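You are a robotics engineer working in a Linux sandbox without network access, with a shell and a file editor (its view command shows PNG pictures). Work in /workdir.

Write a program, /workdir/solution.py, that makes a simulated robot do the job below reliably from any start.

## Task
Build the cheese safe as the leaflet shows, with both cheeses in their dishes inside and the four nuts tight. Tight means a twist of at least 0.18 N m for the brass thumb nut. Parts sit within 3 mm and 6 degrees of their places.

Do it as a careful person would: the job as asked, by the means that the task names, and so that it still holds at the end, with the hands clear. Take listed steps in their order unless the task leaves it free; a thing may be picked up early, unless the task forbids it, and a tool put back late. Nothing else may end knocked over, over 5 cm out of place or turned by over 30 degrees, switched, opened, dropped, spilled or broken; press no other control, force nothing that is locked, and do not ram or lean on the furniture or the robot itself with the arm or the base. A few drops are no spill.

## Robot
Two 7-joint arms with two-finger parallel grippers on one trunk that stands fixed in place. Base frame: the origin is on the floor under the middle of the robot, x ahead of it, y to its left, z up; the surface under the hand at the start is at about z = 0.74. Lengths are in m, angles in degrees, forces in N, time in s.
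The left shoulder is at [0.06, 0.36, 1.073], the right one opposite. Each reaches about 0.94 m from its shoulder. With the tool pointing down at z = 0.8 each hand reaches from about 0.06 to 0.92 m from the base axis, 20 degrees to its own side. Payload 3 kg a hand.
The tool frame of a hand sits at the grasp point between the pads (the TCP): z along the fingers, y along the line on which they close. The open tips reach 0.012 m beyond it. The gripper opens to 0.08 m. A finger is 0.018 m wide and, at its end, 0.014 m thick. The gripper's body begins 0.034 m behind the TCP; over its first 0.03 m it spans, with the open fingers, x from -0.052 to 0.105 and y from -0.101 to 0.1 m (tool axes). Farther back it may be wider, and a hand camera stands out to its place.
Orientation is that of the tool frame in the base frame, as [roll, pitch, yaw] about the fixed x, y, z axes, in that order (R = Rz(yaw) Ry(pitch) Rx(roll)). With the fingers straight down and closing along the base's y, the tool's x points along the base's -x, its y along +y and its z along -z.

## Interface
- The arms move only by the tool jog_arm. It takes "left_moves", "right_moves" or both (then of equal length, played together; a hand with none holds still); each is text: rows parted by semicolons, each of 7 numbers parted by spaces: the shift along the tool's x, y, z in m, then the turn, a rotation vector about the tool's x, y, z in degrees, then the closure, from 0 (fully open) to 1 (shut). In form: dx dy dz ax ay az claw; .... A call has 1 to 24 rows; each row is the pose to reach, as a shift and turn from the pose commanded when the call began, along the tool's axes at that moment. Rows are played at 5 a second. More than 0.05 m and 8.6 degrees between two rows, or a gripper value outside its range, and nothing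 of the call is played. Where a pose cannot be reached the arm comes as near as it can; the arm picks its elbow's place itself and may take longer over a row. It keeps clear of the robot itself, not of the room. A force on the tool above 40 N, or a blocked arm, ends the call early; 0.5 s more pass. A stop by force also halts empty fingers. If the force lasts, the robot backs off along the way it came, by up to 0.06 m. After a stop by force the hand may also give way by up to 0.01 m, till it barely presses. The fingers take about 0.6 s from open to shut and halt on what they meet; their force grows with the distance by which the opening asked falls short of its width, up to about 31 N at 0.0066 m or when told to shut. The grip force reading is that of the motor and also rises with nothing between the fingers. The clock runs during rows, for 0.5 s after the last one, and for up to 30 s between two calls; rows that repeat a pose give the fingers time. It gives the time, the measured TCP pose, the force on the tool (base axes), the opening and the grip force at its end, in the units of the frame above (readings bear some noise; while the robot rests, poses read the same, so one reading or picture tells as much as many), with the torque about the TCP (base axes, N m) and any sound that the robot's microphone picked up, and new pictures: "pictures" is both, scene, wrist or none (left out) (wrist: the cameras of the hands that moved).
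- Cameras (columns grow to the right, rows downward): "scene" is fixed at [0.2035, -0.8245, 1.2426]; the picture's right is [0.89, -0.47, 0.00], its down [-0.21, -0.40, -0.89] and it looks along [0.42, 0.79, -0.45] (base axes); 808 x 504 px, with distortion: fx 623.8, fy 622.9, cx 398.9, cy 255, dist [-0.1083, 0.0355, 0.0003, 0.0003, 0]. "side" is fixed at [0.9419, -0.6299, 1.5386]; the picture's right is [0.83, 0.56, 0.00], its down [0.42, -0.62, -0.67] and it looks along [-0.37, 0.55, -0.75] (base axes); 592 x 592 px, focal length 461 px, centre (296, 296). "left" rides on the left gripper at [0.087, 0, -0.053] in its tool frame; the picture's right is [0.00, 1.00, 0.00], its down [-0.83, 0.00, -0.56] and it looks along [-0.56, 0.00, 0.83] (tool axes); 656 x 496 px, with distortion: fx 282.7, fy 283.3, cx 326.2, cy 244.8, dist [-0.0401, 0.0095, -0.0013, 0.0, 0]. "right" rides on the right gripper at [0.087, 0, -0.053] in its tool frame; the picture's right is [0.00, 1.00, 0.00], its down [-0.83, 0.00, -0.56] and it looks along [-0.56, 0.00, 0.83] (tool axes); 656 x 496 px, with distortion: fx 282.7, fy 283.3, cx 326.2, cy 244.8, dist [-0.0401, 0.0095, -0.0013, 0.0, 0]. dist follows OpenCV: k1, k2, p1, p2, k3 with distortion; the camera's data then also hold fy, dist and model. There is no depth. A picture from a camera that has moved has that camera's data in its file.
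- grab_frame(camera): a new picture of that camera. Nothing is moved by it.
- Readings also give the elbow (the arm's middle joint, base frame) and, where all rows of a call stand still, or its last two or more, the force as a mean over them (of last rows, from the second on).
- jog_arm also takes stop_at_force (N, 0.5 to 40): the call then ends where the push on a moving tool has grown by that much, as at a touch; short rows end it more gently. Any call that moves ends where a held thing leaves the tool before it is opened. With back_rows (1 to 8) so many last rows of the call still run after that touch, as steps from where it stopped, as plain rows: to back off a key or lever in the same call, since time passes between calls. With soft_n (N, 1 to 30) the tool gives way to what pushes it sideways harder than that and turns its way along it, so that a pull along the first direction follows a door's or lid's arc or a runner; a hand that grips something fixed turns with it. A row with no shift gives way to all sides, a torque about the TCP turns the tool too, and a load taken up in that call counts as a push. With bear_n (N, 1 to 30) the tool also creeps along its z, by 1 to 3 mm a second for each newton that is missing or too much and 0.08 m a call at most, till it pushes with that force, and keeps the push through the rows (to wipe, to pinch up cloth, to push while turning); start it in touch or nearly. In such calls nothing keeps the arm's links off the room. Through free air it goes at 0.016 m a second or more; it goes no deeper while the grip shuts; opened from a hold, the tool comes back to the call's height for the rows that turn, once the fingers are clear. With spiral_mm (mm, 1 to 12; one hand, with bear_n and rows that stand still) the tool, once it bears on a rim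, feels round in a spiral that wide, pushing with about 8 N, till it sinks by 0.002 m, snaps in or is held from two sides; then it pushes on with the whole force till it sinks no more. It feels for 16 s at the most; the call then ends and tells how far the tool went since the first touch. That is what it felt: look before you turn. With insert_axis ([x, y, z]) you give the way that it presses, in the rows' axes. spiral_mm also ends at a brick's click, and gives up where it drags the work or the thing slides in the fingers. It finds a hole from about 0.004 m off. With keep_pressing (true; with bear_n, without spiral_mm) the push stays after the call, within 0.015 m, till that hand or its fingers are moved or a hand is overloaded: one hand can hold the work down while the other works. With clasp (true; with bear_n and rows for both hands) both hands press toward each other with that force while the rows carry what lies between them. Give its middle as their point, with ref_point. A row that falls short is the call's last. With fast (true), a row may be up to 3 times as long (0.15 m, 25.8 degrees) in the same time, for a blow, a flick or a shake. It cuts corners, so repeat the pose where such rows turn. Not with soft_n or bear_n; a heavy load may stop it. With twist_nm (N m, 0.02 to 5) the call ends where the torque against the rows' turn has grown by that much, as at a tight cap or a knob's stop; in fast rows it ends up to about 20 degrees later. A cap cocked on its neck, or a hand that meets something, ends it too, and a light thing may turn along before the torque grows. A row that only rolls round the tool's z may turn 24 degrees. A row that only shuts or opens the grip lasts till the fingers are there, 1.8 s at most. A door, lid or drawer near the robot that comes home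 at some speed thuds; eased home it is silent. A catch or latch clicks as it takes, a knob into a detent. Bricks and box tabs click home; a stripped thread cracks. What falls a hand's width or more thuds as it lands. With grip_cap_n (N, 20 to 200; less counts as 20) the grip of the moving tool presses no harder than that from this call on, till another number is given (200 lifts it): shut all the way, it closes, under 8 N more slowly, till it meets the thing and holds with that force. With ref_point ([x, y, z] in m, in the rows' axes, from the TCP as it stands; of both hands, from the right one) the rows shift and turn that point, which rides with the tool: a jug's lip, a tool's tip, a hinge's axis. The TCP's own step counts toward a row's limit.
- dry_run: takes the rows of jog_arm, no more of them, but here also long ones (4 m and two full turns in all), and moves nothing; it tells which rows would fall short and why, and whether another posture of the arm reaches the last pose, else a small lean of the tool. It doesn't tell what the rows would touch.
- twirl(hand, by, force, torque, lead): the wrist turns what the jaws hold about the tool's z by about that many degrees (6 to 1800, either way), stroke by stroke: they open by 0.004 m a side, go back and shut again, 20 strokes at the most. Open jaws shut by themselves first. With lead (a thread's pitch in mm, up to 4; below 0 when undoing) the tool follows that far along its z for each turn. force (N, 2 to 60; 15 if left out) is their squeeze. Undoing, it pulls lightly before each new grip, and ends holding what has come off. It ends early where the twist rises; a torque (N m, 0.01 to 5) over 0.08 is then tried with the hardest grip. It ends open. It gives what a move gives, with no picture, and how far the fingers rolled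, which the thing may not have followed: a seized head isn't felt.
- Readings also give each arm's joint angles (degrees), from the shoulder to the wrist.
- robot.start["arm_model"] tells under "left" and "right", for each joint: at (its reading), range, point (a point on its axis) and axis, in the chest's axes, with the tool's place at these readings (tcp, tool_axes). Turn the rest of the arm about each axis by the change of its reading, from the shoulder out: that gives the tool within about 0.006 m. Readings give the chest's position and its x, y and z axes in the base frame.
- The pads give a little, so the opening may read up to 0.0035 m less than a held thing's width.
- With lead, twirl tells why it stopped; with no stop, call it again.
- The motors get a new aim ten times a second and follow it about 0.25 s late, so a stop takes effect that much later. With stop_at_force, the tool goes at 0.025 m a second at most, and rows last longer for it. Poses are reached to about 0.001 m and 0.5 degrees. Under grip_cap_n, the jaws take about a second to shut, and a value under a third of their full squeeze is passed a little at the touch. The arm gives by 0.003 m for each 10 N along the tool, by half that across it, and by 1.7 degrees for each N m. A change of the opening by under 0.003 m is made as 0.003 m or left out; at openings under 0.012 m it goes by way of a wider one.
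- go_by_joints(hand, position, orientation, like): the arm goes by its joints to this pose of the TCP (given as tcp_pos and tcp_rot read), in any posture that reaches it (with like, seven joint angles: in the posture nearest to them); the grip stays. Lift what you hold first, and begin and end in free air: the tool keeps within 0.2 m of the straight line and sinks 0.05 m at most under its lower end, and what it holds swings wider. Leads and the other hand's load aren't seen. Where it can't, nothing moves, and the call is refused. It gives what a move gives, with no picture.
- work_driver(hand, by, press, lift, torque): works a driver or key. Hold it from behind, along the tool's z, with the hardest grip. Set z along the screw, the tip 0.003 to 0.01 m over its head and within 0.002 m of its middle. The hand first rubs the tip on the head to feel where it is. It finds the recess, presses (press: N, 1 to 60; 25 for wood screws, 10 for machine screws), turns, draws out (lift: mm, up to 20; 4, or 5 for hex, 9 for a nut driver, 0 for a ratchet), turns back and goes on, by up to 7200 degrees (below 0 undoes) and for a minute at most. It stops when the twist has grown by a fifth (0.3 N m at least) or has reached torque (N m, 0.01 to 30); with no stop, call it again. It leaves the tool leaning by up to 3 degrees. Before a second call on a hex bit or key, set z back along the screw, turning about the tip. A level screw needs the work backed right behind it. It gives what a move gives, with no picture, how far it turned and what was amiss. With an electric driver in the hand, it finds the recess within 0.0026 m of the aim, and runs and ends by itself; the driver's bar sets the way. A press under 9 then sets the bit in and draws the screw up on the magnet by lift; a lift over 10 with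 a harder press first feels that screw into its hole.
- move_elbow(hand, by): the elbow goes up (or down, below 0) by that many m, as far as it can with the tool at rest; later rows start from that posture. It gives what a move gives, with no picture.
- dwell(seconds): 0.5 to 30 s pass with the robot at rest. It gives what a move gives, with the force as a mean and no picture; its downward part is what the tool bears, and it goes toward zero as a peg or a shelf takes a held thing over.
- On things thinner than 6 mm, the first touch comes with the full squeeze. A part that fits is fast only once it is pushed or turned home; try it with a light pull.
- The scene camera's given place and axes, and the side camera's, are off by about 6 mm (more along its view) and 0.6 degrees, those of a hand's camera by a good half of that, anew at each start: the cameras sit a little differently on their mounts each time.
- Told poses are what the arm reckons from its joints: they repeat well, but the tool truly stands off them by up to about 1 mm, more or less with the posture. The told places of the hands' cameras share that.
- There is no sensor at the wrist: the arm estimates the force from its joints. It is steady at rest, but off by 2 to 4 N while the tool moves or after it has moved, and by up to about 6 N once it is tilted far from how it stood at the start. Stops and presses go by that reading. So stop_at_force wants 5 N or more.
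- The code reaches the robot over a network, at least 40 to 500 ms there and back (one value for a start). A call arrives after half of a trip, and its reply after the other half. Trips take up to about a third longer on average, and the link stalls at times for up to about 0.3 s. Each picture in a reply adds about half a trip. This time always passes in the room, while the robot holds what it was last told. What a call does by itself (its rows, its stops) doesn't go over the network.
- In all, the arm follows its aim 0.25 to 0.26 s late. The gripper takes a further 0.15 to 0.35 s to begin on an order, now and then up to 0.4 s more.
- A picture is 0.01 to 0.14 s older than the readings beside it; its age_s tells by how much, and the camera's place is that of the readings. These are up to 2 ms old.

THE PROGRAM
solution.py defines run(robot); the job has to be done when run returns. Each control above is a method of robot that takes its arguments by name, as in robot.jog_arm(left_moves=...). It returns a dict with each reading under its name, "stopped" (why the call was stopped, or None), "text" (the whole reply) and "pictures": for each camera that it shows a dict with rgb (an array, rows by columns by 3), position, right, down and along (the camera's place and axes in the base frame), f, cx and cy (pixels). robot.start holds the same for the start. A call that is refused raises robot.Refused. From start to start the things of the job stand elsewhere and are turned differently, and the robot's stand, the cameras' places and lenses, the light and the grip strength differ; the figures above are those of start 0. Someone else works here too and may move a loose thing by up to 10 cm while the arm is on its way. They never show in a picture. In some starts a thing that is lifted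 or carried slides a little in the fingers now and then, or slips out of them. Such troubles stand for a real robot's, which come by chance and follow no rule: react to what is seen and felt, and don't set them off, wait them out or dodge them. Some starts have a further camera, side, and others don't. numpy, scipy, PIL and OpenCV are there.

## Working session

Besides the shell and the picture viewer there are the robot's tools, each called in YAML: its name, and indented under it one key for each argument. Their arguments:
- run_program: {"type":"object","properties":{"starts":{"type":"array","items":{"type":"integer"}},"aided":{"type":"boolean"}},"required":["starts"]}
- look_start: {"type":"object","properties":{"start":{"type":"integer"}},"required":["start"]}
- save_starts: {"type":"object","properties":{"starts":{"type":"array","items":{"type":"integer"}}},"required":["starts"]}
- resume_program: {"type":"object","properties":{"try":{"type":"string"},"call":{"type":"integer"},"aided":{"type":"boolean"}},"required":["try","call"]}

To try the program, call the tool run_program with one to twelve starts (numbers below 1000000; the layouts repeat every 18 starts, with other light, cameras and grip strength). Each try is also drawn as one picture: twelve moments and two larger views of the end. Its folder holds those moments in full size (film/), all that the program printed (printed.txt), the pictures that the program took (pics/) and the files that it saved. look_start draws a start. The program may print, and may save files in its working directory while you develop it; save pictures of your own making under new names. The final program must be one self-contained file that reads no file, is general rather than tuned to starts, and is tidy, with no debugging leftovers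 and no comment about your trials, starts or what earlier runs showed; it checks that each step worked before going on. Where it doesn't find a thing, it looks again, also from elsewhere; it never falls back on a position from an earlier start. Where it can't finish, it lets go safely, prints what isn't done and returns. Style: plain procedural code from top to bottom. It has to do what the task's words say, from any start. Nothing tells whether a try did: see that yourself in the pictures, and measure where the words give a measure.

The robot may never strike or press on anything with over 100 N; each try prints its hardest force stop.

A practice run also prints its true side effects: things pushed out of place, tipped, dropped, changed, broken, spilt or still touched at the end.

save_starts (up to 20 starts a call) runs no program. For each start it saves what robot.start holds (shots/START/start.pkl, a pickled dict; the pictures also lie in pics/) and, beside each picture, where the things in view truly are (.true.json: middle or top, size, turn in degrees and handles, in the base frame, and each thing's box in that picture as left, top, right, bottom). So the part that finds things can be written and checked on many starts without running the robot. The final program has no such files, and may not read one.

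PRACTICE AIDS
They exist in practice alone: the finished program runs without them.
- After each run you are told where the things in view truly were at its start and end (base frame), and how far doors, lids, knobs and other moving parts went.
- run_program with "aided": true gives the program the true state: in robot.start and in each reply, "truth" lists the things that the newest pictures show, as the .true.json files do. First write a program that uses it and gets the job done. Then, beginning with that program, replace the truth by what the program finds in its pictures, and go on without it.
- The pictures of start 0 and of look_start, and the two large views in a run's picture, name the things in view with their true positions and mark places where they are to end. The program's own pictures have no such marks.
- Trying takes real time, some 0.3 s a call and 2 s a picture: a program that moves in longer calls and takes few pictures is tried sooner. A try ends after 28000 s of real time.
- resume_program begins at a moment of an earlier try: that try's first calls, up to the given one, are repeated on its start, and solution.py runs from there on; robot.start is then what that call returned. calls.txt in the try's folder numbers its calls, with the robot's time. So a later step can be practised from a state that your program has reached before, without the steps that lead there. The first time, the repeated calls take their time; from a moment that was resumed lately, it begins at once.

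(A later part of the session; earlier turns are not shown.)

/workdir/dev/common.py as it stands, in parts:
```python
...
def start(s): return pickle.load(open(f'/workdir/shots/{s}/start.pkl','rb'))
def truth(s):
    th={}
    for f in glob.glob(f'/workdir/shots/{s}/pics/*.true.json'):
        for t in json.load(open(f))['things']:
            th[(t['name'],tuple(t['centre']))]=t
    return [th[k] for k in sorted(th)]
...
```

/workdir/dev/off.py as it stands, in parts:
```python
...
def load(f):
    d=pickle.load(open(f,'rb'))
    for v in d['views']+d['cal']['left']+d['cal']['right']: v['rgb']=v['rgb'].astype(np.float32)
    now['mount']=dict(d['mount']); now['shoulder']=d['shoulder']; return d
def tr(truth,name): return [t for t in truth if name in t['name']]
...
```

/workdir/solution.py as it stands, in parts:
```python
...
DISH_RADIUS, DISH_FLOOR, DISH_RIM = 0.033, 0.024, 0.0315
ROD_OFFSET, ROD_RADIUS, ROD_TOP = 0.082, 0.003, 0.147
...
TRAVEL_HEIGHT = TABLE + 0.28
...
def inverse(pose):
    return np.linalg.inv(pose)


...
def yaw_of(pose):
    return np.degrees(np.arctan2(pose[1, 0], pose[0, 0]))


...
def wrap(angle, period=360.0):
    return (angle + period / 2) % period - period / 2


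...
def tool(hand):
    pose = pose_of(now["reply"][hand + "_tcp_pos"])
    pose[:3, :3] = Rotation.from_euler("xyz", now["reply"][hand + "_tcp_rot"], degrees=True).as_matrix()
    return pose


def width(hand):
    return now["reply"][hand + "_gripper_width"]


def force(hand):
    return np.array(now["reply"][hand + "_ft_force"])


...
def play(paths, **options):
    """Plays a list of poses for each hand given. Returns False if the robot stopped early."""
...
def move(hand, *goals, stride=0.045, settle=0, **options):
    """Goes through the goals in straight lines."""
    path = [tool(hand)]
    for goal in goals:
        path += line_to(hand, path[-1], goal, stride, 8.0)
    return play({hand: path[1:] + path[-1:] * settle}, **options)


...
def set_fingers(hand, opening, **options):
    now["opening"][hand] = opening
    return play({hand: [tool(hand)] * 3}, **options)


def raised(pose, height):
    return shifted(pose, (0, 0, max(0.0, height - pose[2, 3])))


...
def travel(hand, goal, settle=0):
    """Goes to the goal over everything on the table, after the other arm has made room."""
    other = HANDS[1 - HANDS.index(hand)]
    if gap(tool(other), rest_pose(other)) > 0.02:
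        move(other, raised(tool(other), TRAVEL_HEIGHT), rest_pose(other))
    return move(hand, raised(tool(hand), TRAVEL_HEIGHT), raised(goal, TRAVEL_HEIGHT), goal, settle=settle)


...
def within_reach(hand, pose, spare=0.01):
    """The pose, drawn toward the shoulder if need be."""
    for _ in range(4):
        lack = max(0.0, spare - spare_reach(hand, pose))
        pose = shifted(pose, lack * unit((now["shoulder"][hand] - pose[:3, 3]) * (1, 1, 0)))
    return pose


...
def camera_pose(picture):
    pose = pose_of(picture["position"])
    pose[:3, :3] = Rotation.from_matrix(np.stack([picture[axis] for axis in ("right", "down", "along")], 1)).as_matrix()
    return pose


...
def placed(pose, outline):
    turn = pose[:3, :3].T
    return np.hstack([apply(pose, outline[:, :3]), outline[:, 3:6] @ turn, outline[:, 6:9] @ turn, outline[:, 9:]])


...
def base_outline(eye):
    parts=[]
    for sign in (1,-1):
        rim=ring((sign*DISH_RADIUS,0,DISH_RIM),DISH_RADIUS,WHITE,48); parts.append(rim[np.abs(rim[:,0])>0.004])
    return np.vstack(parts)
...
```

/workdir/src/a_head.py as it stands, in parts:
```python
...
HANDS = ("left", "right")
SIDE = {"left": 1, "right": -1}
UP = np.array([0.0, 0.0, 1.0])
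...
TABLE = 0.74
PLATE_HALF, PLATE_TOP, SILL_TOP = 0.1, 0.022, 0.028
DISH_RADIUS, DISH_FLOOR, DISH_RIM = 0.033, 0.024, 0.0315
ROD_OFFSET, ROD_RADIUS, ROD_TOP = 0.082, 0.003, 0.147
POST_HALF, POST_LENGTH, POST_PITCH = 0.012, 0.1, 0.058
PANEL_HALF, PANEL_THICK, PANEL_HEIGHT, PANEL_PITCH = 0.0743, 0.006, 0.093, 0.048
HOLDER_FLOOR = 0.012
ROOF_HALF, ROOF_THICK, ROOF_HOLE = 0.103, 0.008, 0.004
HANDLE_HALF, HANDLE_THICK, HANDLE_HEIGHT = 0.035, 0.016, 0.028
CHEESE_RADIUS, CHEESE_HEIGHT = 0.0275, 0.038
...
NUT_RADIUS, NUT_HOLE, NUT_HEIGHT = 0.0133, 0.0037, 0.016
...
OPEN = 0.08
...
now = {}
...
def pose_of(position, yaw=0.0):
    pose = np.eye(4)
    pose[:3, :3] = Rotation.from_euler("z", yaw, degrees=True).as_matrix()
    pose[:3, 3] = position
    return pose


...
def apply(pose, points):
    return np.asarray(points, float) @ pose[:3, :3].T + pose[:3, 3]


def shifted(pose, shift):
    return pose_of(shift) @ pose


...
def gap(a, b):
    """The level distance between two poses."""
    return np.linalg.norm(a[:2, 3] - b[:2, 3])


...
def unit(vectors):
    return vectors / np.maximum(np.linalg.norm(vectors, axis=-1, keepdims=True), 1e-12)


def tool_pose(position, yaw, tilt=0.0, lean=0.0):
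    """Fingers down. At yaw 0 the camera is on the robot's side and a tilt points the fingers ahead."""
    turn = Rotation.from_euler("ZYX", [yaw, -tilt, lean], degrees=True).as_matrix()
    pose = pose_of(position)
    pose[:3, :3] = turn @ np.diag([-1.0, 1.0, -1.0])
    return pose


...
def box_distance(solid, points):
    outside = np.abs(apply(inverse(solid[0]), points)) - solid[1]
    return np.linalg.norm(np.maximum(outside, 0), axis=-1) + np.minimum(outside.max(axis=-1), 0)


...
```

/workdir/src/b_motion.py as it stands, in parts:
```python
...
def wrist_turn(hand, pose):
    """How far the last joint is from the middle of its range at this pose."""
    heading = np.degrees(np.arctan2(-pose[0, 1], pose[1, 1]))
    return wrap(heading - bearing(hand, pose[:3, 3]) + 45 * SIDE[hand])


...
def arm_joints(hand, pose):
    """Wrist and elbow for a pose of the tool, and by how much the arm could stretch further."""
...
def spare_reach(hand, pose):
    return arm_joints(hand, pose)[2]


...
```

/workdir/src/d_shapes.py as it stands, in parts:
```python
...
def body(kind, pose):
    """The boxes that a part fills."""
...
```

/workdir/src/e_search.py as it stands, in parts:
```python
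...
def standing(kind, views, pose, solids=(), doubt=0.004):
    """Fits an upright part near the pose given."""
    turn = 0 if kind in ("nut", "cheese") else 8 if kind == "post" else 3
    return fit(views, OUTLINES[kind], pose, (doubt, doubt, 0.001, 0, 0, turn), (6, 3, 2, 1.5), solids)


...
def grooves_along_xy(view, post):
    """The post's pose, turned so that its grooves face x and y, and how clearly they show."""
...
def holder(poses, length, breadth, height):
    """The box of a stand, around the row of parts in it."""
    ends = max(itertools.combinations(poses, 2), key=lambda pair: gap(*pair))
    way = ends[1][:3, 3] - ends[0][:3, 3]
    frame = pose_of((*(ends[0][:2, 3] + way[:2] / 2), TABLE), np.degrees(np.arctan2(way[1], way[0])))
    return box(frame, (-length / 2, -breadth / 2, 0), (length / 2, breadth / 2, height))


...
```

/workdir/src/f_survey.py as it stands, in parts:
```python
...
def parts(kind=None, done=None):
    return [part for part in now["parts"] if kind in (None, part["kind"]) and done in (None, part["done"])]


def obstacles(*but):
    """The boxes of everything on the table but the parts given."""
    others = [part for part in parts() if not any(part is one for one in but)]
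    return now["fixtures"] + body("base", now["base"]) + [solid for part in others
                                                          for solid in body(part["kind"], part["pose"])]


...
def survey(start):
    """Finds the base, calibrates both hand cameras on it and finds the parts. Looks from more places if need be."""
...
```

View /workdir/dev/v.png

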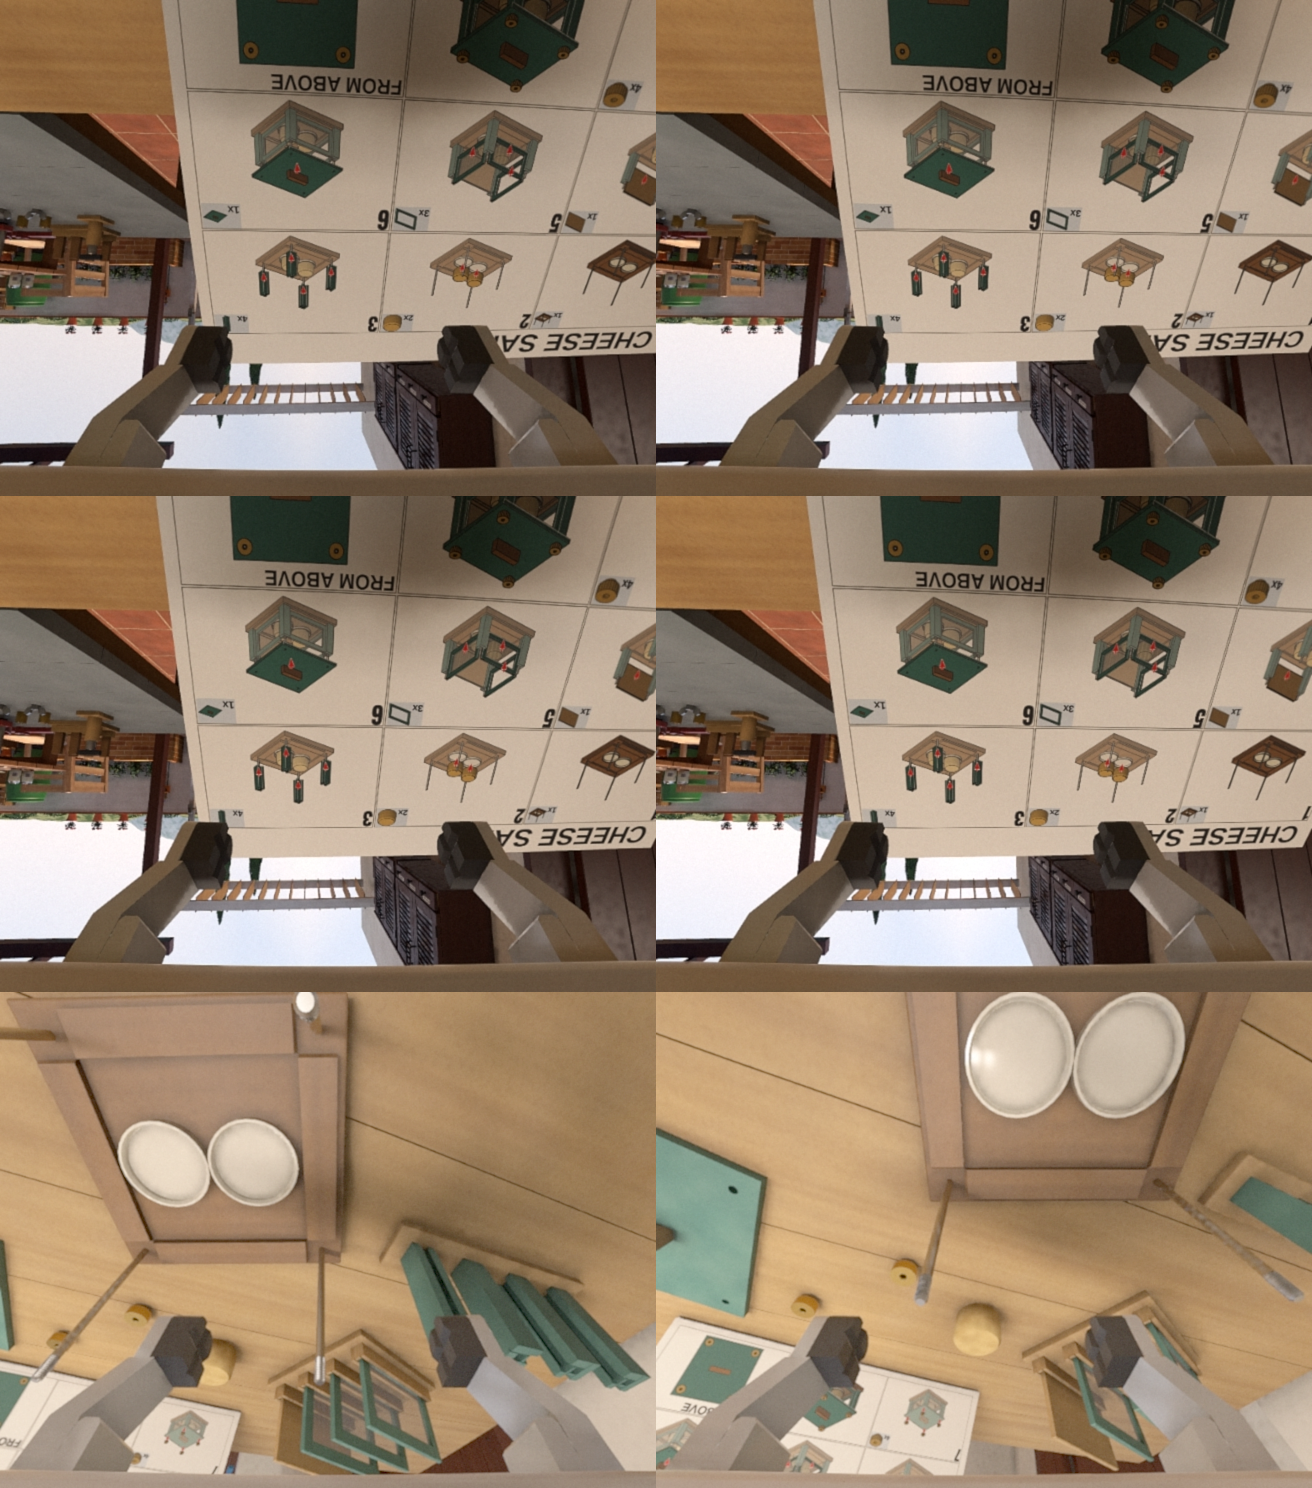

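```bash
cd /workdir && df -h . | tail -1; du -sh runs; cat runs/007_start19/calls.txt | cut -c1-160 | head -30; cat runs/006_start18/printed.txt | head -30 | cut -c1-900; ls runs/007_start19/pics; cat runs/007_start19/pics/002_left.json; python3 - <<'E'
import pickle
d=pickle.load(open('shots/0/start.pkl','rb'))
print(d.keys()); print(d['arm_model'])
E
```

```text
/dev/vda        252G  1.7G   80G   3% /
174M	runs
1 2.3 s jog_arm
2 2.8 s grab_frame
3 3.4 s grab_frame
4 6.4 s jog_arm
5 6.8 s grab_frame
6 7.4 s grab_frame
7 9.4 s jog_arm
8 13.3 s jog_arm
9 13.8 s grab_frame
10 17.3 s jog_arm
11 17.6 s grab_frame
12 21.2 s jog_arm
13 21.6 s grab_frame
14 26.7 s jog_arm
15 27.8 s jog_arm
16 32.3 s jog_arm
17 32.6 s grab_frame
18 36.1 s jog_arm
19 36.5 s grab_frame
20 40.0 s jog_arm
21 40.4 s grab_frame
Traceback (most recent call last):
  File "solution.py", line 451, in run
    views+=[look(h) for h in HANDS]
            ~~~~^^^
  File "solution.py", line 277, in look
    return view_of(name, now["reply"]["pictures"][name])
  File "solution.py", line 265, in view_of
    frame, half = tool(name), width(name) / 2
                  ~~~~^^^^^^
  File "solution.py", line 128, in tool
    pose = pose_of(now["reply"][hand + "_tcp_pos"])
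                   ~~~~~~~~~~~~^^^^^^^^^^^^^^^^^^^
KeyError: 'left_tcp_pos'
000_left.json
000_left.png
000_right.json
000_right.png
000_scene.json
000_scene.png
000_side.json
000_side.png
002_left.json
002_left.png
003_right.json
003_right.png
006_left.json
006_left.png
007_right.json
007_right.png
011_left.json
011_left.png
013_left.json
013_left.png
016_left.json
016_left.png
022_right.json
022_right.png
024_right.json
024_right.png
027_right.json
027_right.png
{"position": [0.6705, 0.3205, 1.195], "right": [-0.0044, 1.0, -0.0017], "down": [0.9443, 0.0047, 0.329], "along": [0.329, -0.0002, -0.9443], "f": 282.7, "cx": 326.2, "cy": 244.8, "fy": 283.3, "dist": [-0.0401, 0.0095, -0.0013, 0.0, 0], "model": "radial", "age_s": 0.035}dict_keys(['stopped', 'text', 'time', 'left_tcp_pos', 'left_tcp_rot', 'left_ft_force', 'left_torque', 'left_gripper_width', 'left_grip_force', 'left_joint angles', 'left_elbow', 'right_tcp_pos', 'right_tcp_rot', 'right_ft_force', 'right_torque', 'right_gripper_width', 'right_grip_force', 'right_joint angles', 'right_elbow', 'chest position', 'chest axes', 'pictures', 'arm_model'])
{'left': {'at': [7.45, -13.63, 7.64, 140.78, 2.25, 52.73, 13.55], 'range': [[-164.0, 164.0], [-99.0, 99.0], [-164.0, 164.0], [6.0, 174.0], [-164.0, 164.0], [-33.0, 179.0], [-209.0, 119.0]], 'point': [[0.06, 0.36, 0.0], [0.06, 0.36, 0.0], [-0.0138, 0.3697, 0.3071], [0.0636, 0.3485, 0.3264], [0.4085, 0.2622, 0.1596], [0.4085, 0.2622, 0.1596], [0.4941, 0.2417, 0.0526]], 'axis': [[0.0, 0.0, -1.0], [0.1297, 0.9916, 0.0], [0.2336, -0.0306, -0.9719], [0.2566, 0.966, 0.0313], [-0.774, 0.186, 0.6053], [0.2337, 0.9723, 0.0], [-0.0003, 0.0001, 1.0]], 'slides': [False, False, False, False, False, False, False], 'tcp': [0.4942, 0.2417, -0.0474], 'tool_axes': [[-1.0, -0.0007, -0.0003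], [-0.0007, 1.0, -0.0001], [0.0003, -0.0001, -1.0]]}, 'right': {'at': [5.6, -14.22, 6.42, 135.19, 1.88, 58.85, 10.79], 'range': [[-164.0, 164.0], [-99.0, 99.0], [-164.0, 164.0], [6.0, 174.0], [-164.0, 164.0], [-33.0, 179.0], [-209.0, 119.0]], 'point': [[0.06, -0.36, 0.0], [0.06, -0.36, 0.0], [-0.0173, -0.3676, 0.3063], [0.0609, -0.3506, 0.3265], [0.4253, -0.2779, 0.1991], [0.4253, -0.2779, 0.1991], [0.5119, -0.2613, 0.0923]], 'axis': [[0.0, 0.0, 1.0], [-0.0975, 0.9952, 0.0], [-0.2445, -0.024, 0.9694], [-0.2048, 0.9784, -0.0275], [0.8414, 0.1617, -0.5157], [-0.1883, 0.9821, 0.0006], [0.0018, 0.001, -1.0]], 'slides': [False, False, False, False, False, False, False], 'tcp': [0.5121, -0.2612, -0.0077], 'tool_axes': [[-1.0, -0.0011, -0.0018], [-0.0011, 1.0, 0.001], [0.0018, 0.001, -1.0]]}}
```

```bash
cd /workdir && cat > src/g_plan.py <<'E'
# ---------------------------------------------------------------- choosing how to hold a part

# For each kind: how far under its top the TCP goes, and the turn after which the part looks the same.
GRIP_DEPTH = {"cheese": 0.014, "post": 0.005, "panel": 0.008, "board": 0.008, "roof": -0.016, "nut": 0.001}
SYMMETRY = {"cheese": 15, "post": 360, "panel": 180, "board": 180, "roof": 180, "nut": 15}
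TILTS = (0, 12, -12, 24, -24, 34, -34, 44, -44)


def grips(kind):
    """The ways to hold a part: the tool's yaw, tilt and pose in the part's frame, and the width between the pads."""
    if kind in ("cheese", "nut"):
        widths = {yaw: 2 * HALVES[kind][0] for yaw in range(0, 360, 15)}
    elif kind == "post":
        widths = {yaw: 2 * POST_HALF for yaw in range(0, 360, 90)}
    elif kind == "roof":
        widths = {0: HANDLE_THICK, 180: HANDLE_THICK, 90: 2 * HANDLE_HALF, 270: 2 * HANDLE_HALF}
    else:
        widths = {0: PANEL_THICK, 180: PANEL_THICK}
    return [{"yaw": yaw, "tilt": tilt, "width": across, "opening": min(OPEN, across + (0.016 if kind == "post" else 0.025)),
             "pose": tool_pose((0, 0, 0.002 * (tilt != 0) - GRIP_DEPTH[kind]), yaw, tilt)}
            for yaw, across in widths.items() for tilt in TILTS]


def arm_balls(hand, pose, opening):
    """Fingers, hand, camera, wrist and forearm as balls: their middles and their radii."""
    balls = [(0, sign * (opening / 2 + out), z, radius) for sign in (1, -1)
             for out, z, radius in ((0.007, 0.002, 0.009), (0.011, -0.012, 0.011), (0.015, -0.026, 0.013))]
    balls += [(0, y, z, 0.024) for y in np.linspace(-0.08, 0.08, 9) for z in (-0.058, -0.09)]
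    balls += [(-0.034, 0, -0.056, 0.022), (0.091, 0, -0.067, 0.024), (0.055, 0, -0.09, 0.02), (0, 0, -0.135, 0.05),
              (0, 0, -0.185, 0.07), (0, 0, -0.24, 0.065)]
    balls = np.array(balls)
    wrist, elbow, _ = arm_joints(hand, pose)
    aside = unit(np.cross(wrist - now["shoulder"][hand], UP))
    arm = [wrist + share * (elbow - wrist) + out * aside for share in (0, 0.2, 0.4, 0.7) for out in (0, 0.07)]
    return np.vstack([apply(pose, balls[:, :3]), arm]), np.r_[balls[:, 3], [0.06] * len(arm)]


def clearances(hand, poses, openings, solids):
    """How far each of the arm's balls is from the table and the boxes, at each pose."""
    middles, radii = (np.array(values) for values in zip(*map(arm_balls, [hand] * len(poses), poses, openings)))
    return np.min([middles[..., 2] - TABLE] + [box_distance(solid, middles) for solid in solids], 0) - radii


def pose_costs(hand, poses, openings, solids, lift):
    """How awkward each pose is; infinite where the arm can't be there and lift from there, or would touch something."""
    clear = clearances(hand, poses, openings, solids)
    spare = np.array([min(spare_reach(hand, pose), spare_reach(hand, shifted(pose, lift * UP))) for pose in poses])
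    turn = np.abs([wrist_turn(hand, pose) for pose in poses])
    costs = (np.clip(1 - clear / 0.025, 0, 1) ** 2).sum(1) + (turn / 120) ** 4 + np.clip(1 - spare / 0.03, 0, 1) ** 2
    costs += [max(0.0, -pose[1, 3] * SIDE[hand]) * 4 for pose in poses]
    return np.where((clear.min(1) > 0.002) & (spare > 0.006) & (turn < 140), costs, np.inf)


def best_grips(hand, kind, poses, solids, lift, upright=False):
    """For each distinct way to hold the part, the cheapest of the poses and grips: cost, pose, grip."""
    pairs = [(pose, grip) for pose in poses for grip in grips(kind) if not (upright and grip["tilt"])]
    costs = pose_costs(hand, [pose @ grip["pose"] for pose, grip in pairs], [grip["opening"] for _, grip in pairs],
                       solids, lift)
    best = {}
    for cost, (pose, grip) in zip(costs, pairs):
        key = (grip["yaw"] % SYMMETRY[kind], grip["tilt"])
        cost += (0.5 + abs(grip["tilt"]) / 20) * (grip["tilt"] != 0) + 1.0 * (grip["width"] > 0.06)
        if cost < best.get(key, (np.inf,))[0]:
            best[key] = cost, pose, grip
    return best


def plan_for(part, targets, upright=False, solids=None):
    """The best hand and grip to carry the part to one of the targets, or None."""
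    kind, plans = part["kind"], []
    solids = obstacles(part) if solids is None else solids
    for hand in HANDS:
        picks = best_grips(hand, kind, [part["pose"]], solids, 0.08, upright)
        puts = best_grips(hand, kind, targets, solids, 0.13 if kind in ("post", "panel", "board") else 0.05,
                          upright) if picks else {}
        for key in picks.keys() & puts.keys():
            (pick_cost, _, grip), (put_cost, target, turned) = picks[key], puts[key]
            plans.append({"cost": pick_cost + put_cost, "hand": hand, "grip": grip,
                          "target": target @ pose_of((0, 0, 0), turned["yaw"] - grip["yaw"])})
    return min(plans, key=lambda plan: plan["cost"], default=None)


def seats(kind):
    """Where the parts of a kind belong, in the base's frame."""
    quarters = [pose_of((0, 0, 0), 90 * quarter) for quarter in range(4)]
    if kind == "cheese":
        return [pose_of((sign * DISH_RADIUS, 0, DISH_FLOOR + CHEESE_HEIGHT)) for sign in (1, -1)]
    if kind == "post":
        return [turn @ pose_of((-ROD_OFFSET, -ROD_OFFSET, PLATE_TOP + POST_LENGTH)) for turn in quarters]
    if kind == "roof":
        return [pose_of((0, 0, ROOF_TOP))]
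    if kind == "nut":
        return [turn @ pose_of((ROD_OFFSET, ROD_OFFSET, ROOF_TOP + NUT_HEIGHT)) for turn in quarters]
    return [turn @ pose_of((0, ROD_OFFSET, SILL_TOP + PANEL_HEIGHT)) for turn in quarters[::2 if kind == "board" else 1]]


def free_seats(kind):
    taken = [part["pose"] for part in parts(done=True) if HALVES[part["kind"]] == HALVES[kind]]
    return [now["base"] @ seat for seat in seats(kind) if all(gap(now["base"] @ seat, pose) > 0.02 for pose in taken)]
E
python3 - <<'E'
import re
p='/workdir/src/a_head.py'; s=open(p).read()
s=s.replace("ROOF_HALF, ROOF_THICK, ROOF_HOLE = 0.103, 0.008, 0.004","ROOF_HALF, ROOF_THICK, ROOF_HOLE, ROOF_TOP = 0.103, 0.008, 0.004, 0.13")
open(p,'w').write(s)
E
cat > dev/fake.py <<'E'
# fills `now` from the truth of a saved start (for planning tests)
exec(open('/workdir/dev/off.py').read())
sys.path.insert(0,'/workdir/dev')
import common
def fake(s):
    T=common.truth(s); d=common.start(s)
    now['shoulder']={h:np.array(d['arm_model'][h]['point'][0])+d['chest position'] for h in HANDS}
    now['parts']=[]; now['fixtures']=[]
    for k,n in {'post':'post','panel':'gauze','roof':'roof','cheese':'cured','nut':'nut','board':'back'}.items():
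        for t in tr(T,n): now['parts'].append(dict(kind=k,pose=pose_of((*t['centre'][:2],TABLE+TOPS[k]),t['yaw']),done=False))
    t=tr(T,'base')[0]; now['base']=pose_of((*t['centre'][:2],TABLE),t['yaw'])
    now['fixtures']+=[holder([p['pose'] for p in parts('post')],3*POST_PITCH+.06,.054,HOLDER_FLOOR),holder([p['pose'] for p in parts('panel')+parts('board')],3*PANEL_PITCH+.05,.19,.035)]
    return d
E
cat > dev/x4.py <<'E'
exec(open('/workdir/dev/fake.py').read())
for s in range(18):
    fake(s); out=[]; t0=time.time()
    for kind in ('cheese','post','board','panel','roof','nut'):
        for p in parts(kind):
            pl=plan_for(p,free_seats(kind),kind=='nut')
            if pl is None: out.append(kind+':--'); continue
            out.append('%s:%s%d/%.0f'%(kind[:2],pl['hand'][0],pl['grip']['tilt'],pl['cost'])); p['pose']=pl['target']; p['done']=True
    print(s,' '.join(out),round(time.time()-t0,1))
E
python3 dev/x4.py
```

```text
0 ch:r0/1 ch:r0/1 po:l0/2 po:l0/3 po:l0/2 po:l-12/5 board:-- pa:l0/1 pa:l0/1 pa:l0/2 ro:r0/1 nu:r0/3 nu:r0/3 nut:-- nut:-- 1.1
1 ch:l0/1 ch:l-12/3 po:r0/3 po:r12/4 po:r0/2 po:r-34/7 bo:r0/2 pa:r0/2 pa:l0/2 pa:l0/2 ro:l0/1 nu:r0/3 nu:l0/3 nu:l0/3 nut:-- 1.0
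2 ch:r0/1 ch:r0/1 po:l0/2 po:l0/3 po:l0/2 po:l0/2 bo:l0/1 pa:l0/1 pa:l0/2 pa:l0/1 ro:r0/1 nu:r0/3 nu:r0/3 nu:r0/3 nu:r0/4 1.2
3 ch:r0/1 ch:r0/1 po:l0/3 po:l0/3 po:l0/3 po:l-44/7 bo:l0/2 pa:l0/2 pa:l-12/5 panel:-- ro:r0/1 nu:r0/3 nu:r0/3 nu:r0/3 nut:-- 1.1
4 ch:r0/1 ch:l0/2 po:l0/2 po:l0/2 po:l24/5 po:l12/4 bo:l0/1 pa:l0/1 pa:l0/2 panel:-- ro:r24/6 nu:r0/3 nu:l0/4 nut:-- nut:-- 1.1
5 ch:r0/1 ch:r0/1 po:l0/2 po:l0/2 po:r0/4 po:l0/2 bo:l0/1 pa:l0/1 pa:l0/2 pa:l0/1 ro:r0/1 nu:r0/3 nu:r0/3 nu:l0/3 nut:-- 1.2
6 ch:l0/2 ch:l0/1 po:l0/2 po:l0/2 po:l0/2 po:l0/3 bo:l0/2 pa:l0/2 pa:l0/2 pa:l0/1 ro:r-44/11 nu:r0/4 nut:-- nu:l0/4 nut:-- 1.0
7 ch:r0/1 ch:r0/1 po:l0/2 po:l0/2 po:l0/2 po:l0/2 bo:l0/1 pa:l0/2 pa:l0/1 pa:l0/1 ro:r0/1 nu:r0/3 nu:r0/3 nu:r0/4 nut:-- 1.0
8 ch:r0/1 ch:l0/1 po:l0/2 po:l0/2 po:l0/3 po:l0/4 bo:l0/1 pa:l0/1 pa:l0/2 pa:l0/1 ro:r0/1 nu:r0/3 nu:r0/3 nu:r0/3 nu:r0/4 1.2
9 ch:l0/1 ch:r0/1 po:l0/2 po:l0/3 po:l0/3 po:l0/2 bo:l0/1 pa:l0/1 pa:l0/2 pa:l0/1 ro:r0/1 nu:r0/3 nu:r0/3 nut:-- nu:l0/3 1.0
10 ch:r0/1 ch:r0/1 po:l0/2 po:l0/3 po:l0/4 po:r0/3 board:-- pa:l0/1 pa:l0/2 pa:l0/2 ro:r0/0 nu:r0/3 nu:r0/3 nut:-- nut:-- 1.0
11 ch:r0/1 ch:l-12/3 po:l0/2 po:l0/3 po:l0/3 po:l0/2 bo:l0/1 pa:l0/1 pa:l0/2 pa:l0/1 ro:r0/1 nu:r0/3 nu:r0/3 nu:l0/3 nu:r0/3 1.1
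12 ch:r0/1 ch:r0/2 po:l0/2 po:l0/2 po:l0/2 po:l0/2 bo:l0/1 pa:l0/1 pa:l0/2 pa:l0/1 ro:r0/1 nu:r0/3 nu:r0/3 nu:l0/3 nut:-- 1.1
13 ch:r0/1 ch:r0/1 po:l0/2 po:l0/3 po:l0/3 po:r0/3 bo:l0/2 pa:l0/2 pa:l0/2 pa:l0/1 ro:r0/0 nu:r0/3 nu:r0/3 nut:-- nu:r0/3 1.1
14 ch:r0/1 ch:r0/1 po:l0/2 po:l0/3 po:r0/4 po:l0/3 bo:l0/2 pa:l0/2 pa:l0/2 panel:-- ro:r0/1 nu:r0/3 nu:l0/3 nu:r0/3 nu:l0/3 1.1
15 ch:r0/1 ch:l0/1 po:l0/2 po:l0/3 po:l0/2 po:l0/3 bo:l0/1 pa:l0/2 pa:l0/2 pa:l0/1 ro:r0/0 nu:r0/3 nu:r0/3 nu:r0/3 nut:-- 1.1
16 ch:r0/1 ch:r0/1 po:l0/3 po:l0/3 po:l0/4 po:l0/3 bo:l0/2 pa:l0/2 pa:l0/2 pa:l0/1 ro:r0/1 nu:r0/3 nut:-- nu:r0/3 nut:-- 1.0
17 ch:r0/1 ch:r0/1 po:l0/2 po:l0/3 po:l0/3 po:l-34/7 bo:l0/2 pa:l0/2 pa:l-12/4 panel:-- ro:r0/0 nu:r0/3 nu:r0/3 nu:r0/3 nut:-- 1.0
```

```bash
cd /workdir && cat > src/h_handle.py <<'E'
# ---------------------------------------------------------------- taking and putting

HOVER = 0.05
TOUCH = 8.0


def bodies(group):
    return [solid for part in group for solid in body(part["kind"], part["pose"])]


def safe_outline(eye):
    """The base and the posts on it."""
    outlines = [base_outline(eye)]
    for part in parts("post", True) + parts("roof", True):
        seat = inverse(now["base"]) @ part["pose"]
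        outlines.append(placed(seat, OUTLINES[part["kind"]](apply(inverse(seat), eye))))
    return np.vstack(outlines)


def move_safe(pose):
    for part in parts(done=True):
        part["pose"] = pose @ inverse(now["base"]) @ part["pose"]
    now["base"] = pose


def find_safe(view, solids=()):
    solids = [(frame, half - 0.0025) for frame, half in bodies(parts(done=True))] + list(solids)
    pose, share = fit([view], safe_outline, now["base"], (0.004, 0.004, 0.001, 0, 0, 2), (6, 3, 2, 1.5), solids)
    if share > 0.4:
        move_safe(pose)
    return share > 0.4


def in_hand(view, kind, held):
    """The pose of the held part in the tool's frame."""
    def outline(eye):
        return placed(held, OUTLINES[kind](apply(inverse(held), eye)))

    turn = 0 if kind in ("nut", "cheese") else 0.5
    pose, share = fit([view], outline, view["tool"], (0.002, 0.0005, 0.002, turn, 2, turn), (8, 4, 2, 1.5))
    return inverse(view["tool"]) @ pose @ held, share


def over_safe(hand, goal, height):
    """The tool at this height, turned as at the goal, where its camera sees all of the safe."""
    pose = raised(goal, height)
    eye, aim = apply(pose, now["mount"][hand][:3, 3]), pose[:3, :3] @ (-0.38, 0, 0.92)
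    seen = eye + aim * (TABLE + 0.06 - eye[2]) / aim[2]
    return within_reach(hand, shifted(pose, (now["base"][:3, 3] - seen) * (1, 1, 0)))


def lower(hand, goal, contacts):
    """Goes straight down to the goal, slowly around the heights over it at which a touch may come."""
    path, height = [], tool(hand)[2, 3] - goal[2, 3]
    while height > 0:
        slow = any(-0.006 < height - contact < 0.008 for contact in contacts)
        height = max(0.0, height - (0.002 if slow else 0.005))
        path.append(shifted(goal, height * UP))
    return play({hand: path}, stop_at_force=TOUCH)


def take(part, targets):
    """Picks the part up. Returns the plan for it, or None."""
    kind = part["kind"]
    for _ in range(6):
        plan = plan_for(part, targets, kind == "nut")
        if plan is None:
            return None
        hand, grip = plan["hand"], plan["grip"]
        now["opening"][hand] = OPEN
        travel(hand, shifted(part["pose"] @ grip["pose"], HOVER * UP), settle=1)
        view = look(hand)
        pose, share = standing(kind, [view], part["pose"], obstacles(part))
        if kind == "post":
            pose, clearness = grooves_along_xy(view, pose)
            print("grooves", clearness)
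        turned = abs(wrap(yaw_of(pose) - yaw_of(part["pose"])))
        part["pose"] = pose
        if turned > 20:
            continue
        goal = pose @ grip["pose"]
        now["opening"][hand] = grip["opening"]
        move(hand, shifted(goal, 0.025 * UP), settle=2)
        if not lower(hand, goal, ()):
            continue
        set_fingers(hand, 0.0, grip_cap_n=20 if kind == "cheese" else 200)
        print("width", width(hand), grip["width"], force(hand))
        plan["held"] = inverse(grip["pose"])
        move(hand, shifted(goal, 0.03 * UP), stride=0.01)
        move(hand, within_reach(hand, raised(goal, TRAVEL_HEIGHT)))
        return plan
    return None


def put(part, plan):
    kind, hand, held = part["kind"], plan["hand"], plan["held"]
    seat = inverse(now["base"]) @ plan["target"]
    entry = {"cheese": DISH_RIM, "panel": PLATE_TOP + POST_LENGTH, "board": PLATE_TOP + POST_LENGTH}.get(kind, ROD_TOP)
    entry -= seat[2, 3] - HEIGHTS[kind]
    goal = plan["target"] @ inverse(held)
    high = goal[2, 3] + ROD_TOP - (seat[2, 3] - HEIGHTS[kind]) + 0.025
    travel(hand, raised(goal, high + 0.01) if kind in ("nut", "roof") else over_safe(hand, goal, high), settle=1)
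    view = look(hand)
    held, share = in_hand(view, kind, held)
    if kind != "roof":
        find_safe(view, body(kind, tool(hand) @ held))
    goal = now["base"] @ seat @ inverse(held)
    move(hand, raised(goal, high), shifted(goal, (entry + 0.012) * UP), settle=1)
    ok = lower(hand, shifted(goal, -0.001 * UP), (entry, 0.004))
    print(kind, "put", ok, (tool(hand) - goal)[:3, 3] * 1000, force(hand))
    if kind == "nut":
        return
    set_fingers(hand, plan["grip"]["opening"])
    move(hand, shifted(goal, 0.03 * UP), stride=0.015)
    now["opening"][hand] = OPEN
    move(hand, raised(goal, TABLE + ROD_TOP + 0.05), over_safe(hand, goal, TABLE + 0.25), settle=1)
    view = look(hand)
    part["pose"] = now["base"] @ seat
    find_safe(view, body(kind, part["pose"]))
    pose, share = fit([view], OUTLINES[kind], now["base"] @ seat, (0.002, 0.002, 0.002, 0, 0, 0 if kind == "cheese" else 2),
                      solids=bodies(parts(done=True)))
    print(kind, "sits", share, (inverse(now["base"] @ seat) @ pose)[:3, 3] * 1000, yaw_of(inverse(now["base"] @ seat) @ pose))
    part["pose"], part["done"] = now["base"] @ seat, True


E
cat > src/z_run.py <<'E'
def begin(robot):
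    start = robot.start
    now.update(robot=robot, reply=start, opening={hand: OPEN for hand in HANDS}, parts=[], fixtures=[])
    now["balance"] = {hand: np.ones(3, np.float32) for hand in HANDS}
    now["shoulder"] = {hand: np.add(start["arm_model"][hand]["point"][0], start["chest position"]) for hand in HANDS}
    now["mount"] = {hand: inverse(tool(hand)) @ camera_pose(start["pictures"][hand]) for hand in HANDS}


def run(robot):
    begin(robot)
    survey(robot.start)
    for kind in ("cheese", "post", "board", "panel", "roof"):
        for part in parts(kind):
            put(part, take(part, free_seats(kind)))
E
cat > dev/tail.py <<'E'


# ===== dev tail =====
import pickle, copy, sys, time as _time
np.set_printoptions(precision=2, suppress=True, linewidth=200)
DEV = {'n': 0, 'views': 0}
class Spy:
    def __init__(s, r): s._r = r; s.start = r.start; s.Refused = r.Refused
    def __getattr__(s, name):
        f = getattr(s._r, name)
        def g(**k):
            DEV['n'] += 1
            r = f(**k)
            if r.get('stopped'): print('   [%d] %s STOPPED: %s' % (DEV['n'], name, r['stopped']))
            elif name not in ('jog_arm', 'grab_frame'): print('   [%d] %s %s: %s' % (DEV['n'], name, k, r['text'].split('\n')[0][:400]))
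            elif name == 'jog_arm' and not r['text'].startswith('time'): print('   [%d] text: %s' % (DEV['n'], r['text'].split('\n')[0][:300]))
            if 'truth' in r: DEV['truth'] = r['truth']
            return r
        return g
def state():
    return copy.deepcopy({k: v for k, v in now.items() if k not in ('robot', 'reply', 'margin')})
_look = look
def look(name):
    v = _look(name); DEV['views'] += 1
    d = dict(v); d['rgb'] = v['rgb'].astype(np.float16); d['now'] = state(); d['call'] = DEV['n']; d['truth'] = DEV.get('truth')
    d['caller'] = sys._getframe(1).f_code.co_name
    L = sys._getframe(1).f_locals
    d['locals'] = copy.deepcopy({k: L[k] for k in ('kind', 'held', 'seat', 'part', 'plan') if k in L})
    pickle.dump(d, open('v%03d.pkl' % DEV['n'], 'wb'))
    return v
_fit = fit
def fit(views, shape, pose, doubt, *a, **k):
    p, q = _fit(views, shape, pose, doubt, *a, **k)
    if len(views) == 1 or k.get('calibrate'):
        d = inverse(pose) @ p
        print('   [%d] fit %s/%s share %.2f d %s rot %s' % (DEV['n'], sys._getframe(1).f_code.co_name, getattr(shape, '__name__', ''), q, d[:3, 3] * 1e3, Rotation.from_matrix(d[:3, :3]).as_rotvec(degrees=True)))
    return p, q
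def checkpoint(label=''):
    d = state(); d['margin'] = now.get('margin'); d['n'] = DEV['n']
    if d['margin'] is not None: d['margin'] = d['margin'].astype(np.float16)
    pickle.dump(d, open('cp%03d.pkl' % DEV['n'], 'wb')); print('CHECKPOINT %d %s t=%.0f' % (DEV['n'], label, now['reply']['time']))
_take = take
def take(part, *a, **k):
    checkpoint('take ' + part['kind']); plan = _take(part, *a, **k)
    if plan: print('  plan', plan['hand'], plan['grip']['yaw'], plan['grip']['tilt'], round(plan['cost'], 1))
    return plan
def restore(robot, d):
    DEV['n'] = d.pop('n'); now.update(d); now['robot'] = robot; now['reply'] = robot.start
_run = run
def run(robot):
    robot = Spy(robot)
    if 'RESUME' in globals():
        import base64, zlib
        restore(robot, pickle.loads(zlib.decompress(base64.b64decode(RESUME)))); resumed(robot)
    else:
        _run(robot)
    print('END t=%.0f calls %d views %d' % (now['reply']['time'], DEV['n'], DEV['views']))
E
cat > dev/build.sh <<'E'
#!/bin/bash
# build.sh            -> clean solution.py
# build.sh dev [checkpoint.pkl] [extra.py] -> with dev tail
cd /workdir; cat src/*.py > solution.py
if [ "$1" = dev ]; then cat dev/tail.py >> solution.py; shift
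 for a in "$@"; do case $a in
  *.pkl) python3 -c "import sys,base64,zlib;print('RESUME=%r'%base64.b64encode(zlib.compress(open('$a','rb').read())).decode())" >> solution.py;;
  *.py) cat $a >> solution.py;; esac; done
fi
python3 -m py_compile solution.py && wc -l solution.py
E
chmod +x dev/build.sh; printf '\n\n' >> src/g_plan.py
cat > dev/e1.py <<'E'
def _run(robot):
    begin(robot); print(survey(robot.start))
    for kind in ("cheese", "post"):
        for part in parts(kind):
            put(part, take(part, free_seats(kind)))
    checkpoint()
E
dev/build.sh dev dev/e1.py
```

```text
1132 solution.py
```

run_program:
  starts: [2]

```text
start 2: the program ran to its end; ended at 242 s after 131 calls; force stops 0; side effects: none; picture: runs/008_start2/film.png
truly, at the start (base frame, m): cheese safe base middle [0.615, 0.044, 0.813], turned 102.0 degrees; corner post middle [0.369, 0.293, 0.802], turned -64.0 degrees; corner post middle [0.394, 0.241, 0.802], turned -64.0 degrees; corner post middle [0.42, 0.189, 0.802], turned 26.0 degrees; corner post middle [0.445, 0.137, 0.802], turned 116.0 degrees; gauze panel middle [0.596, 0.336, 0.798], turned -92.0 degrees; gauze panel middle [0.644, 0.335, 0.798], turned -92.0 degrees; gauze panel middle [0.692, 0.334, 0.798], turned -92.0 degrees; back board middle [0.74, 0.332, 0.798], turned -92.0 degrees; small cured cheese middle [0.417, -0.386, 0.759], turned -117.0 degrees; small cured cheese middle [0.475, -0.266, 0.759], turned 64.0 degrees; cheese safe roof middle [0.675, -0.363, 0.758], turned -21.0 degrees; brass thumb nut middle [0.497, -0.174, 0.748], turned 18.0 degrees; brass thumb nut middle [0.659, -0.198, 0.748], turned 68.0 degrees; brass thumb nut middle [0.731, -0.154, 0.748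], turned 32.0 degrees; brass thumb nut middle [0.669, -0.141, 0.748], turned 165.0 degrees
truly, at the end (base frame, m): cheese safe base middle [0.615, 0.045, 0.813], turned 102.0 degrees; corner post middle [0.517, 0.108, 0.812], turned 13.0 degrees; corner post middle [0.678, 0.143, 0.812], turned -78.0 degrees; corner post middle [0.552, -0.052, 0.812], turned 12.0 degrees; corner post middle [0.713, -0.018, 0.812], turned 103.0 degrees; gauze panel middle [0.596, 0.336, 0.798], turned -92.0 degrees; gauze panel middle [0.644, 0.335, 0.798], turned -92.0 degrees; gauze panel middle [0.692, 0.334, 0.798], turned -92.0 degrees; back board middle [0.74, 0.332, 0.798], turned -92.0 degrees; small cured cheese middle [0.35, -0.386, 0.759], turned -114.0 degrees; small cured cheese middle [0.475, -0.266, 0.759], turned 67.0 degrees; cheese safe roof middle [0.675, -0.363, 0.758], turned -21.0 degrees; brass thumb nut middle [0.497, -0.174, 0.748], turned 18.0 degrees; brass thumb nut middle [0.659, -0.198, 0.748], turned 68.0 degrees; brass thumb nut middle [0.731, -0.154, 0.748], turned 32.0 degrees; brass thumb nut middle [0.669, -0.141, 0.748], turned 165.0 degrees
45] rot [-0.06 -0.39 -0.1 ]
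   [80] fit find_safe/safe_outline share 0.90 d [-0.45  0.57  0.4 ] rot [0.   0.   0.01]
post put True [-0.12  0.18  0.35] [ 0.  -2.1  3.5]
   [87] fit find_safe/safe_outline share 0.82 d [ 0.13 -0.02  0.04] rot [ 0.    0.   -0.18]
   [87] fit put/post_outline share 0.86 d [-0.53 -0.41 -0.19] rot [ 0.    0.   -0.24]
post sits 0.8571428571428571 [-0.53 -0.41 -0.19] -0.23706818262975424
CHECKPOINT 87 take post t=168
   [89] fit standing/post_outline share 0.36 d [1.38 1.68 0.38] rot [0.   0.   2.74]
grooves 0.16804308
   [91] fit standing/post_outline share 0.32 d [-1.08  0.57 -0.01] rot [0.   0.   3.31]
grooves 0.13144422
   [93] fit standing/post_outline share 0.42 d [0.06 2.16 0.09] rot [0.   0.   5.36]
grooves 0.2992965
width 0.0236 0.024 [ 0.8 -0.5  0.8]
  plan left 90 0 2.3
   [100] fit in_hand/outline share 0.59 d [-1.93 -0.16 -0.81] rot [ 0.07 -2.28  0.01]
   [100] fit find_safe/safe_outline share 0.87 d [ 0.18  0.17 -0.  ] rot [0.   0.   0.01]
post put True [-0.01  0.87 -0.6 ] [-0.5 -0.1  2.4]
   [107] fit find_safe/safe_outline share 0.82 d [-0.4  -0.16  0.05] rot [ 0.   0.  -0.1]
   [107] fit put/post_outline share 0.86 d [-0.65 -0.79  0.36] rot [ 0.    0.   -0.44]
post sits 0.863013698630137 [-0.65 -0.79  0.36] -0.43601319349650053
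CHECKPOINT 107 take post t=200
   [109] fit standing/post_outline share 0.16 d [ 2.74 -0.8   0.08] rot [ 0.   0.  -7.8]
grooves 0.014508974
   [111] jog_arm STOPPED: stopped in row 4 (left hand): the force on the tool changed by as much as was asked; the commanded pose now lies on the row's line, as far along as the tool got
   [113] fit standing/post_outline share 0.34 d [ 1.47 -0.37  0.02] rot [0.   0.   9.22]
grooves 0.36372674
   [115] fit standing/post_outline share 0.25 d [-0.    0.26  0.  ] rot [0.   0.   9.46]
grooves 0.0077548027
   [117] fit standing/post_outline share 0.49 d [2.67 0.5  0.15] rot [0.   0.   3.66]
grooves 0.21291292
width 0.0236 0.024 [0.4 0.  0.5]
  plan left 90 0 2.5
   [124] fit in_hand/outline share 0.63 d [-0.09 -0.41 -1.7 ] rot [ 0.09 -1.47 -0.09]
   [124] fit find_safe/safe_outline share 0.76 d [-0.27 -0.11  0.09] rot [0.   0.   0.06]
post put True [ 0.08 -0.21 -0.77] [-0.1 -0.7  1.1]
   [131] fit find_safe/safe_outline share 0.79 d [-0.06  0.53 -0.06] rot [0.   0.   0.03]
   [131] fit put/post_outline share 1.00 d [-0.38 -0.63  1.2 ] rot [0.   0.   0.12]
post sits 1.0 [-0.38 -0.63  1.2 ] 0.12022303687731116
CHECKPOINT 131  t=241
END t=241 calls 131 views 34
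```

```bash
cd /workdir && head -70 runs/008_start2/printed.txt | cut -c1-220
```

```text
   [13] fit calibrate/base_outline share 0.88 d [ 0.25 -3.05  0.  ] rot [ 0.    0.   -0.07]
   [21] fit calibrate/base_outline share 0.91 d [ 0.01 -1.16  0.  ] rot [0.   0.   0.11]
True
CHECKPOINT 21 take cheese t=33
   [24] fit standing/cheese_outline share 0.24 d [-0.79  0.86 -0.37] rot [0. 0. 0.]
width 0.0 0.055 [ 0.3 -1.  -0.5]
  plan right 45 0 0.9
   [31] fit in_hand/outline share 0.29 d [-0.44 -0.03  0.03] rot [ 0.   -1.14  0.  ]
   [31] fit find_safe/safe_outline share 0.95 d [ 0.12 -0.04 -0.07] rot [ 0.    0.   -0.09]
cheese put True [ 0.01  0.03 -1.2 ] [-0.6 -0.9 -1.2]
   [37] fit find_safe/safe_outline share 0.95 d [-0.23  0.16 -0.02] rot [ 0.    0.   -0.03]
   [37] fit put/cheese_outline share 0.38 d [-1.71 -2.7  -0.88] rot [0. 0. 0.]
cheese sits 0.3829787234042553 [-1.71 -2.7  -0.88] 2.3827118845839422e-15
CHECKPOINT 37 take cheese t=80
   [39] fit standing/cheese_outline share 0.38 d [-0.21  1.73  0.13] rot [0. 0. 0.]
width 0.0536 0.055 [-0.6  0.8  0.1]
   [43] jog_arm STOPPED: stopped in row 3 (right hand): the held thing left the tool; the commanded pose is now the measured one
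  plan right 60 0 1.1
   [46] fit in_hand/outline share 0.42 d [-0.15 -0.13 -0.03] rot [-0.   -0.32 -0.  ]
   [46] fit find_safe/safe_outline share 0.94 d [ 0.19 -0.02  0.18] rot [0.   0.   0.08]
cheese put True [ 0.75 -0.19 -1.09] [ 0.5 -0.5 -1. ]
   [52] fit find_safe/safe_outline share 0.79 d [-0.02 -0.48  0.13] rot [ 0.    0.   -0.07]
   [52] fit put/cheese_outline share 0.36 d [-3.68 -3.01 -2.17] rot [ 0.  0. -0.]
cheese sits 0.36363636363636365 [-3.68 -3.01 -2.17] -8.316831135438669e-16
CHECKPOINT 52 take post t=104
   [55] fit standing/post_outline share 0.58 d [ 0.18 -1.09 -0.09] rot [0.   0.   5.92]
grooves 0.16272363
   [57] fit standing/post_outline share 0.18 d [ 1.08  1.2  -0.06] rot [ 0.    0.   -0.88]
grooves 0.026280954
width 0.0236 0.024 [-0.3  0.4  1. ]
  plan left 180 0 2.7
   [64] fit in_hand/outline share 0.44 d [-0.31 -0.83 -2.94] rot [ 0.67  0.58 -0.16]
   [64] fit find_safe/safe_outline share 0.91 d [ 0.36  1.69 -0.1 ] rot [ 0.    0.   -0.01]
post put True [ 0.44 -0.33 -0.82] [ 3.2 -2.5  0.8]
   [71] fit find_safe/safe_outline share 0.95 d [ 0.9  -0.96 -0.15] rot [0.   0.   0.35]
   [71] fit put/post_outline share 0.85 d [-0.6  -0.24  0.29] rot [0.   0.   1.05]
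post sits 0.8469387755102041 [-0.6  -0.24  0.29] 1.0511743095907229
CHECKPOINT 71 take post t=140
   [73] fit standing/post_outline share 0.82 d [ 1.92 -3.25  1.12] rot [0.   0.   9.97]
grooves 1.3462
width 0.0236 0.024 [0.  0.2 0.3]
  plan left 270 0 2.5
   [80] fit in_hand/outline share 0.93 d [-0.27 -0.5  -2.45] rot [-0.06 -0.39 -0.1 ]
   [80] fit find_safe/safe_outline share 0.90 d [-0.45  0.57  0.4 ] rot [0.   0.   0.01]
post put True [-0.12  0.18  0.35] [ 0.  -2.1  3.5]
   [87] fit find_safe/safe_outline share 0.82 d [ 0.13 -0.02  0.04] rot [ 0.    0.   -0.18]
   [87] fit put/post_outline share 0.86 d [-0.53 -0.41 -0.19] rot [ 0.    0.   -0.24]
post sits 0.8571428571428571 [-0.53 -0.41 -0.19] -0.23706818262975424
CHECKPOINT 87 take post t=168
   [89] fit standing/post_outline share 0.36 d [1.38 1.68 0.38] rot [0.   0.   2.74]
grooves 0.16804308
   [91] fit standing/post_outline share 0.32 d [-1.08  0.57 -0.01] rot [0.   0.   3.31]
grooves 0.13144422
   [93] fit standing/post_outline share 0.42 d [0.06 2.16 0.09] rot [0.   0.   5.36]
grooves 0.2992965
width 0.0236 0.024 [ 0.8 -0.5  0.8]
  plan left 90 0 2.3
   [100] fit in_hand/outline share 0.59 d [-1.93 -0.16 -0.81] rot [ 0.07 -2.28  0.01]
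   [100] fit find_safe/safe_outline share 0.87 d [ 0.18  0.17 -0.  ] rot [0.   0.   0.01]
post put True [-0.01  0.87 -0.6 ] [-0.5 -0.1  2.4]
   [107] fit find_safe/safe_outline share 0.82 d [-0.4  -0.16  0.05] rot [ 0.   0.  -0.1]
   [107] fit put/post_outline share 0.86 d [-0.65 -0.79  0.36] rot [ 0.    0.   -0.44]
post sits 0.863013698630137 [-0.65 -0.79  0.36] -0.43601319349650053
CHECKPOINT 107 take post t=200
   [109] fit standing/post_outline share 0.16 d [ 2.74 -0.8   0.08] rot [ 0.   0.  -7.8]
grooves 0.014508974
   [111] jog_arm STOPPED: stopped in row 4 (left hand): the force on the tool changed by as much as was asked; the commanded pose now lies on the row's line, as far along as the tool got
   [113] fit standing/post_outline share 0.34 d [ 1.47 -0.37  0.02] rot [0.   0.   9.22]
grooves 0.36372674
   [115] fit standing/post_outline share 0.25 d [-0.    0.26  0.  ] rot [0.   0.   9.46]
```

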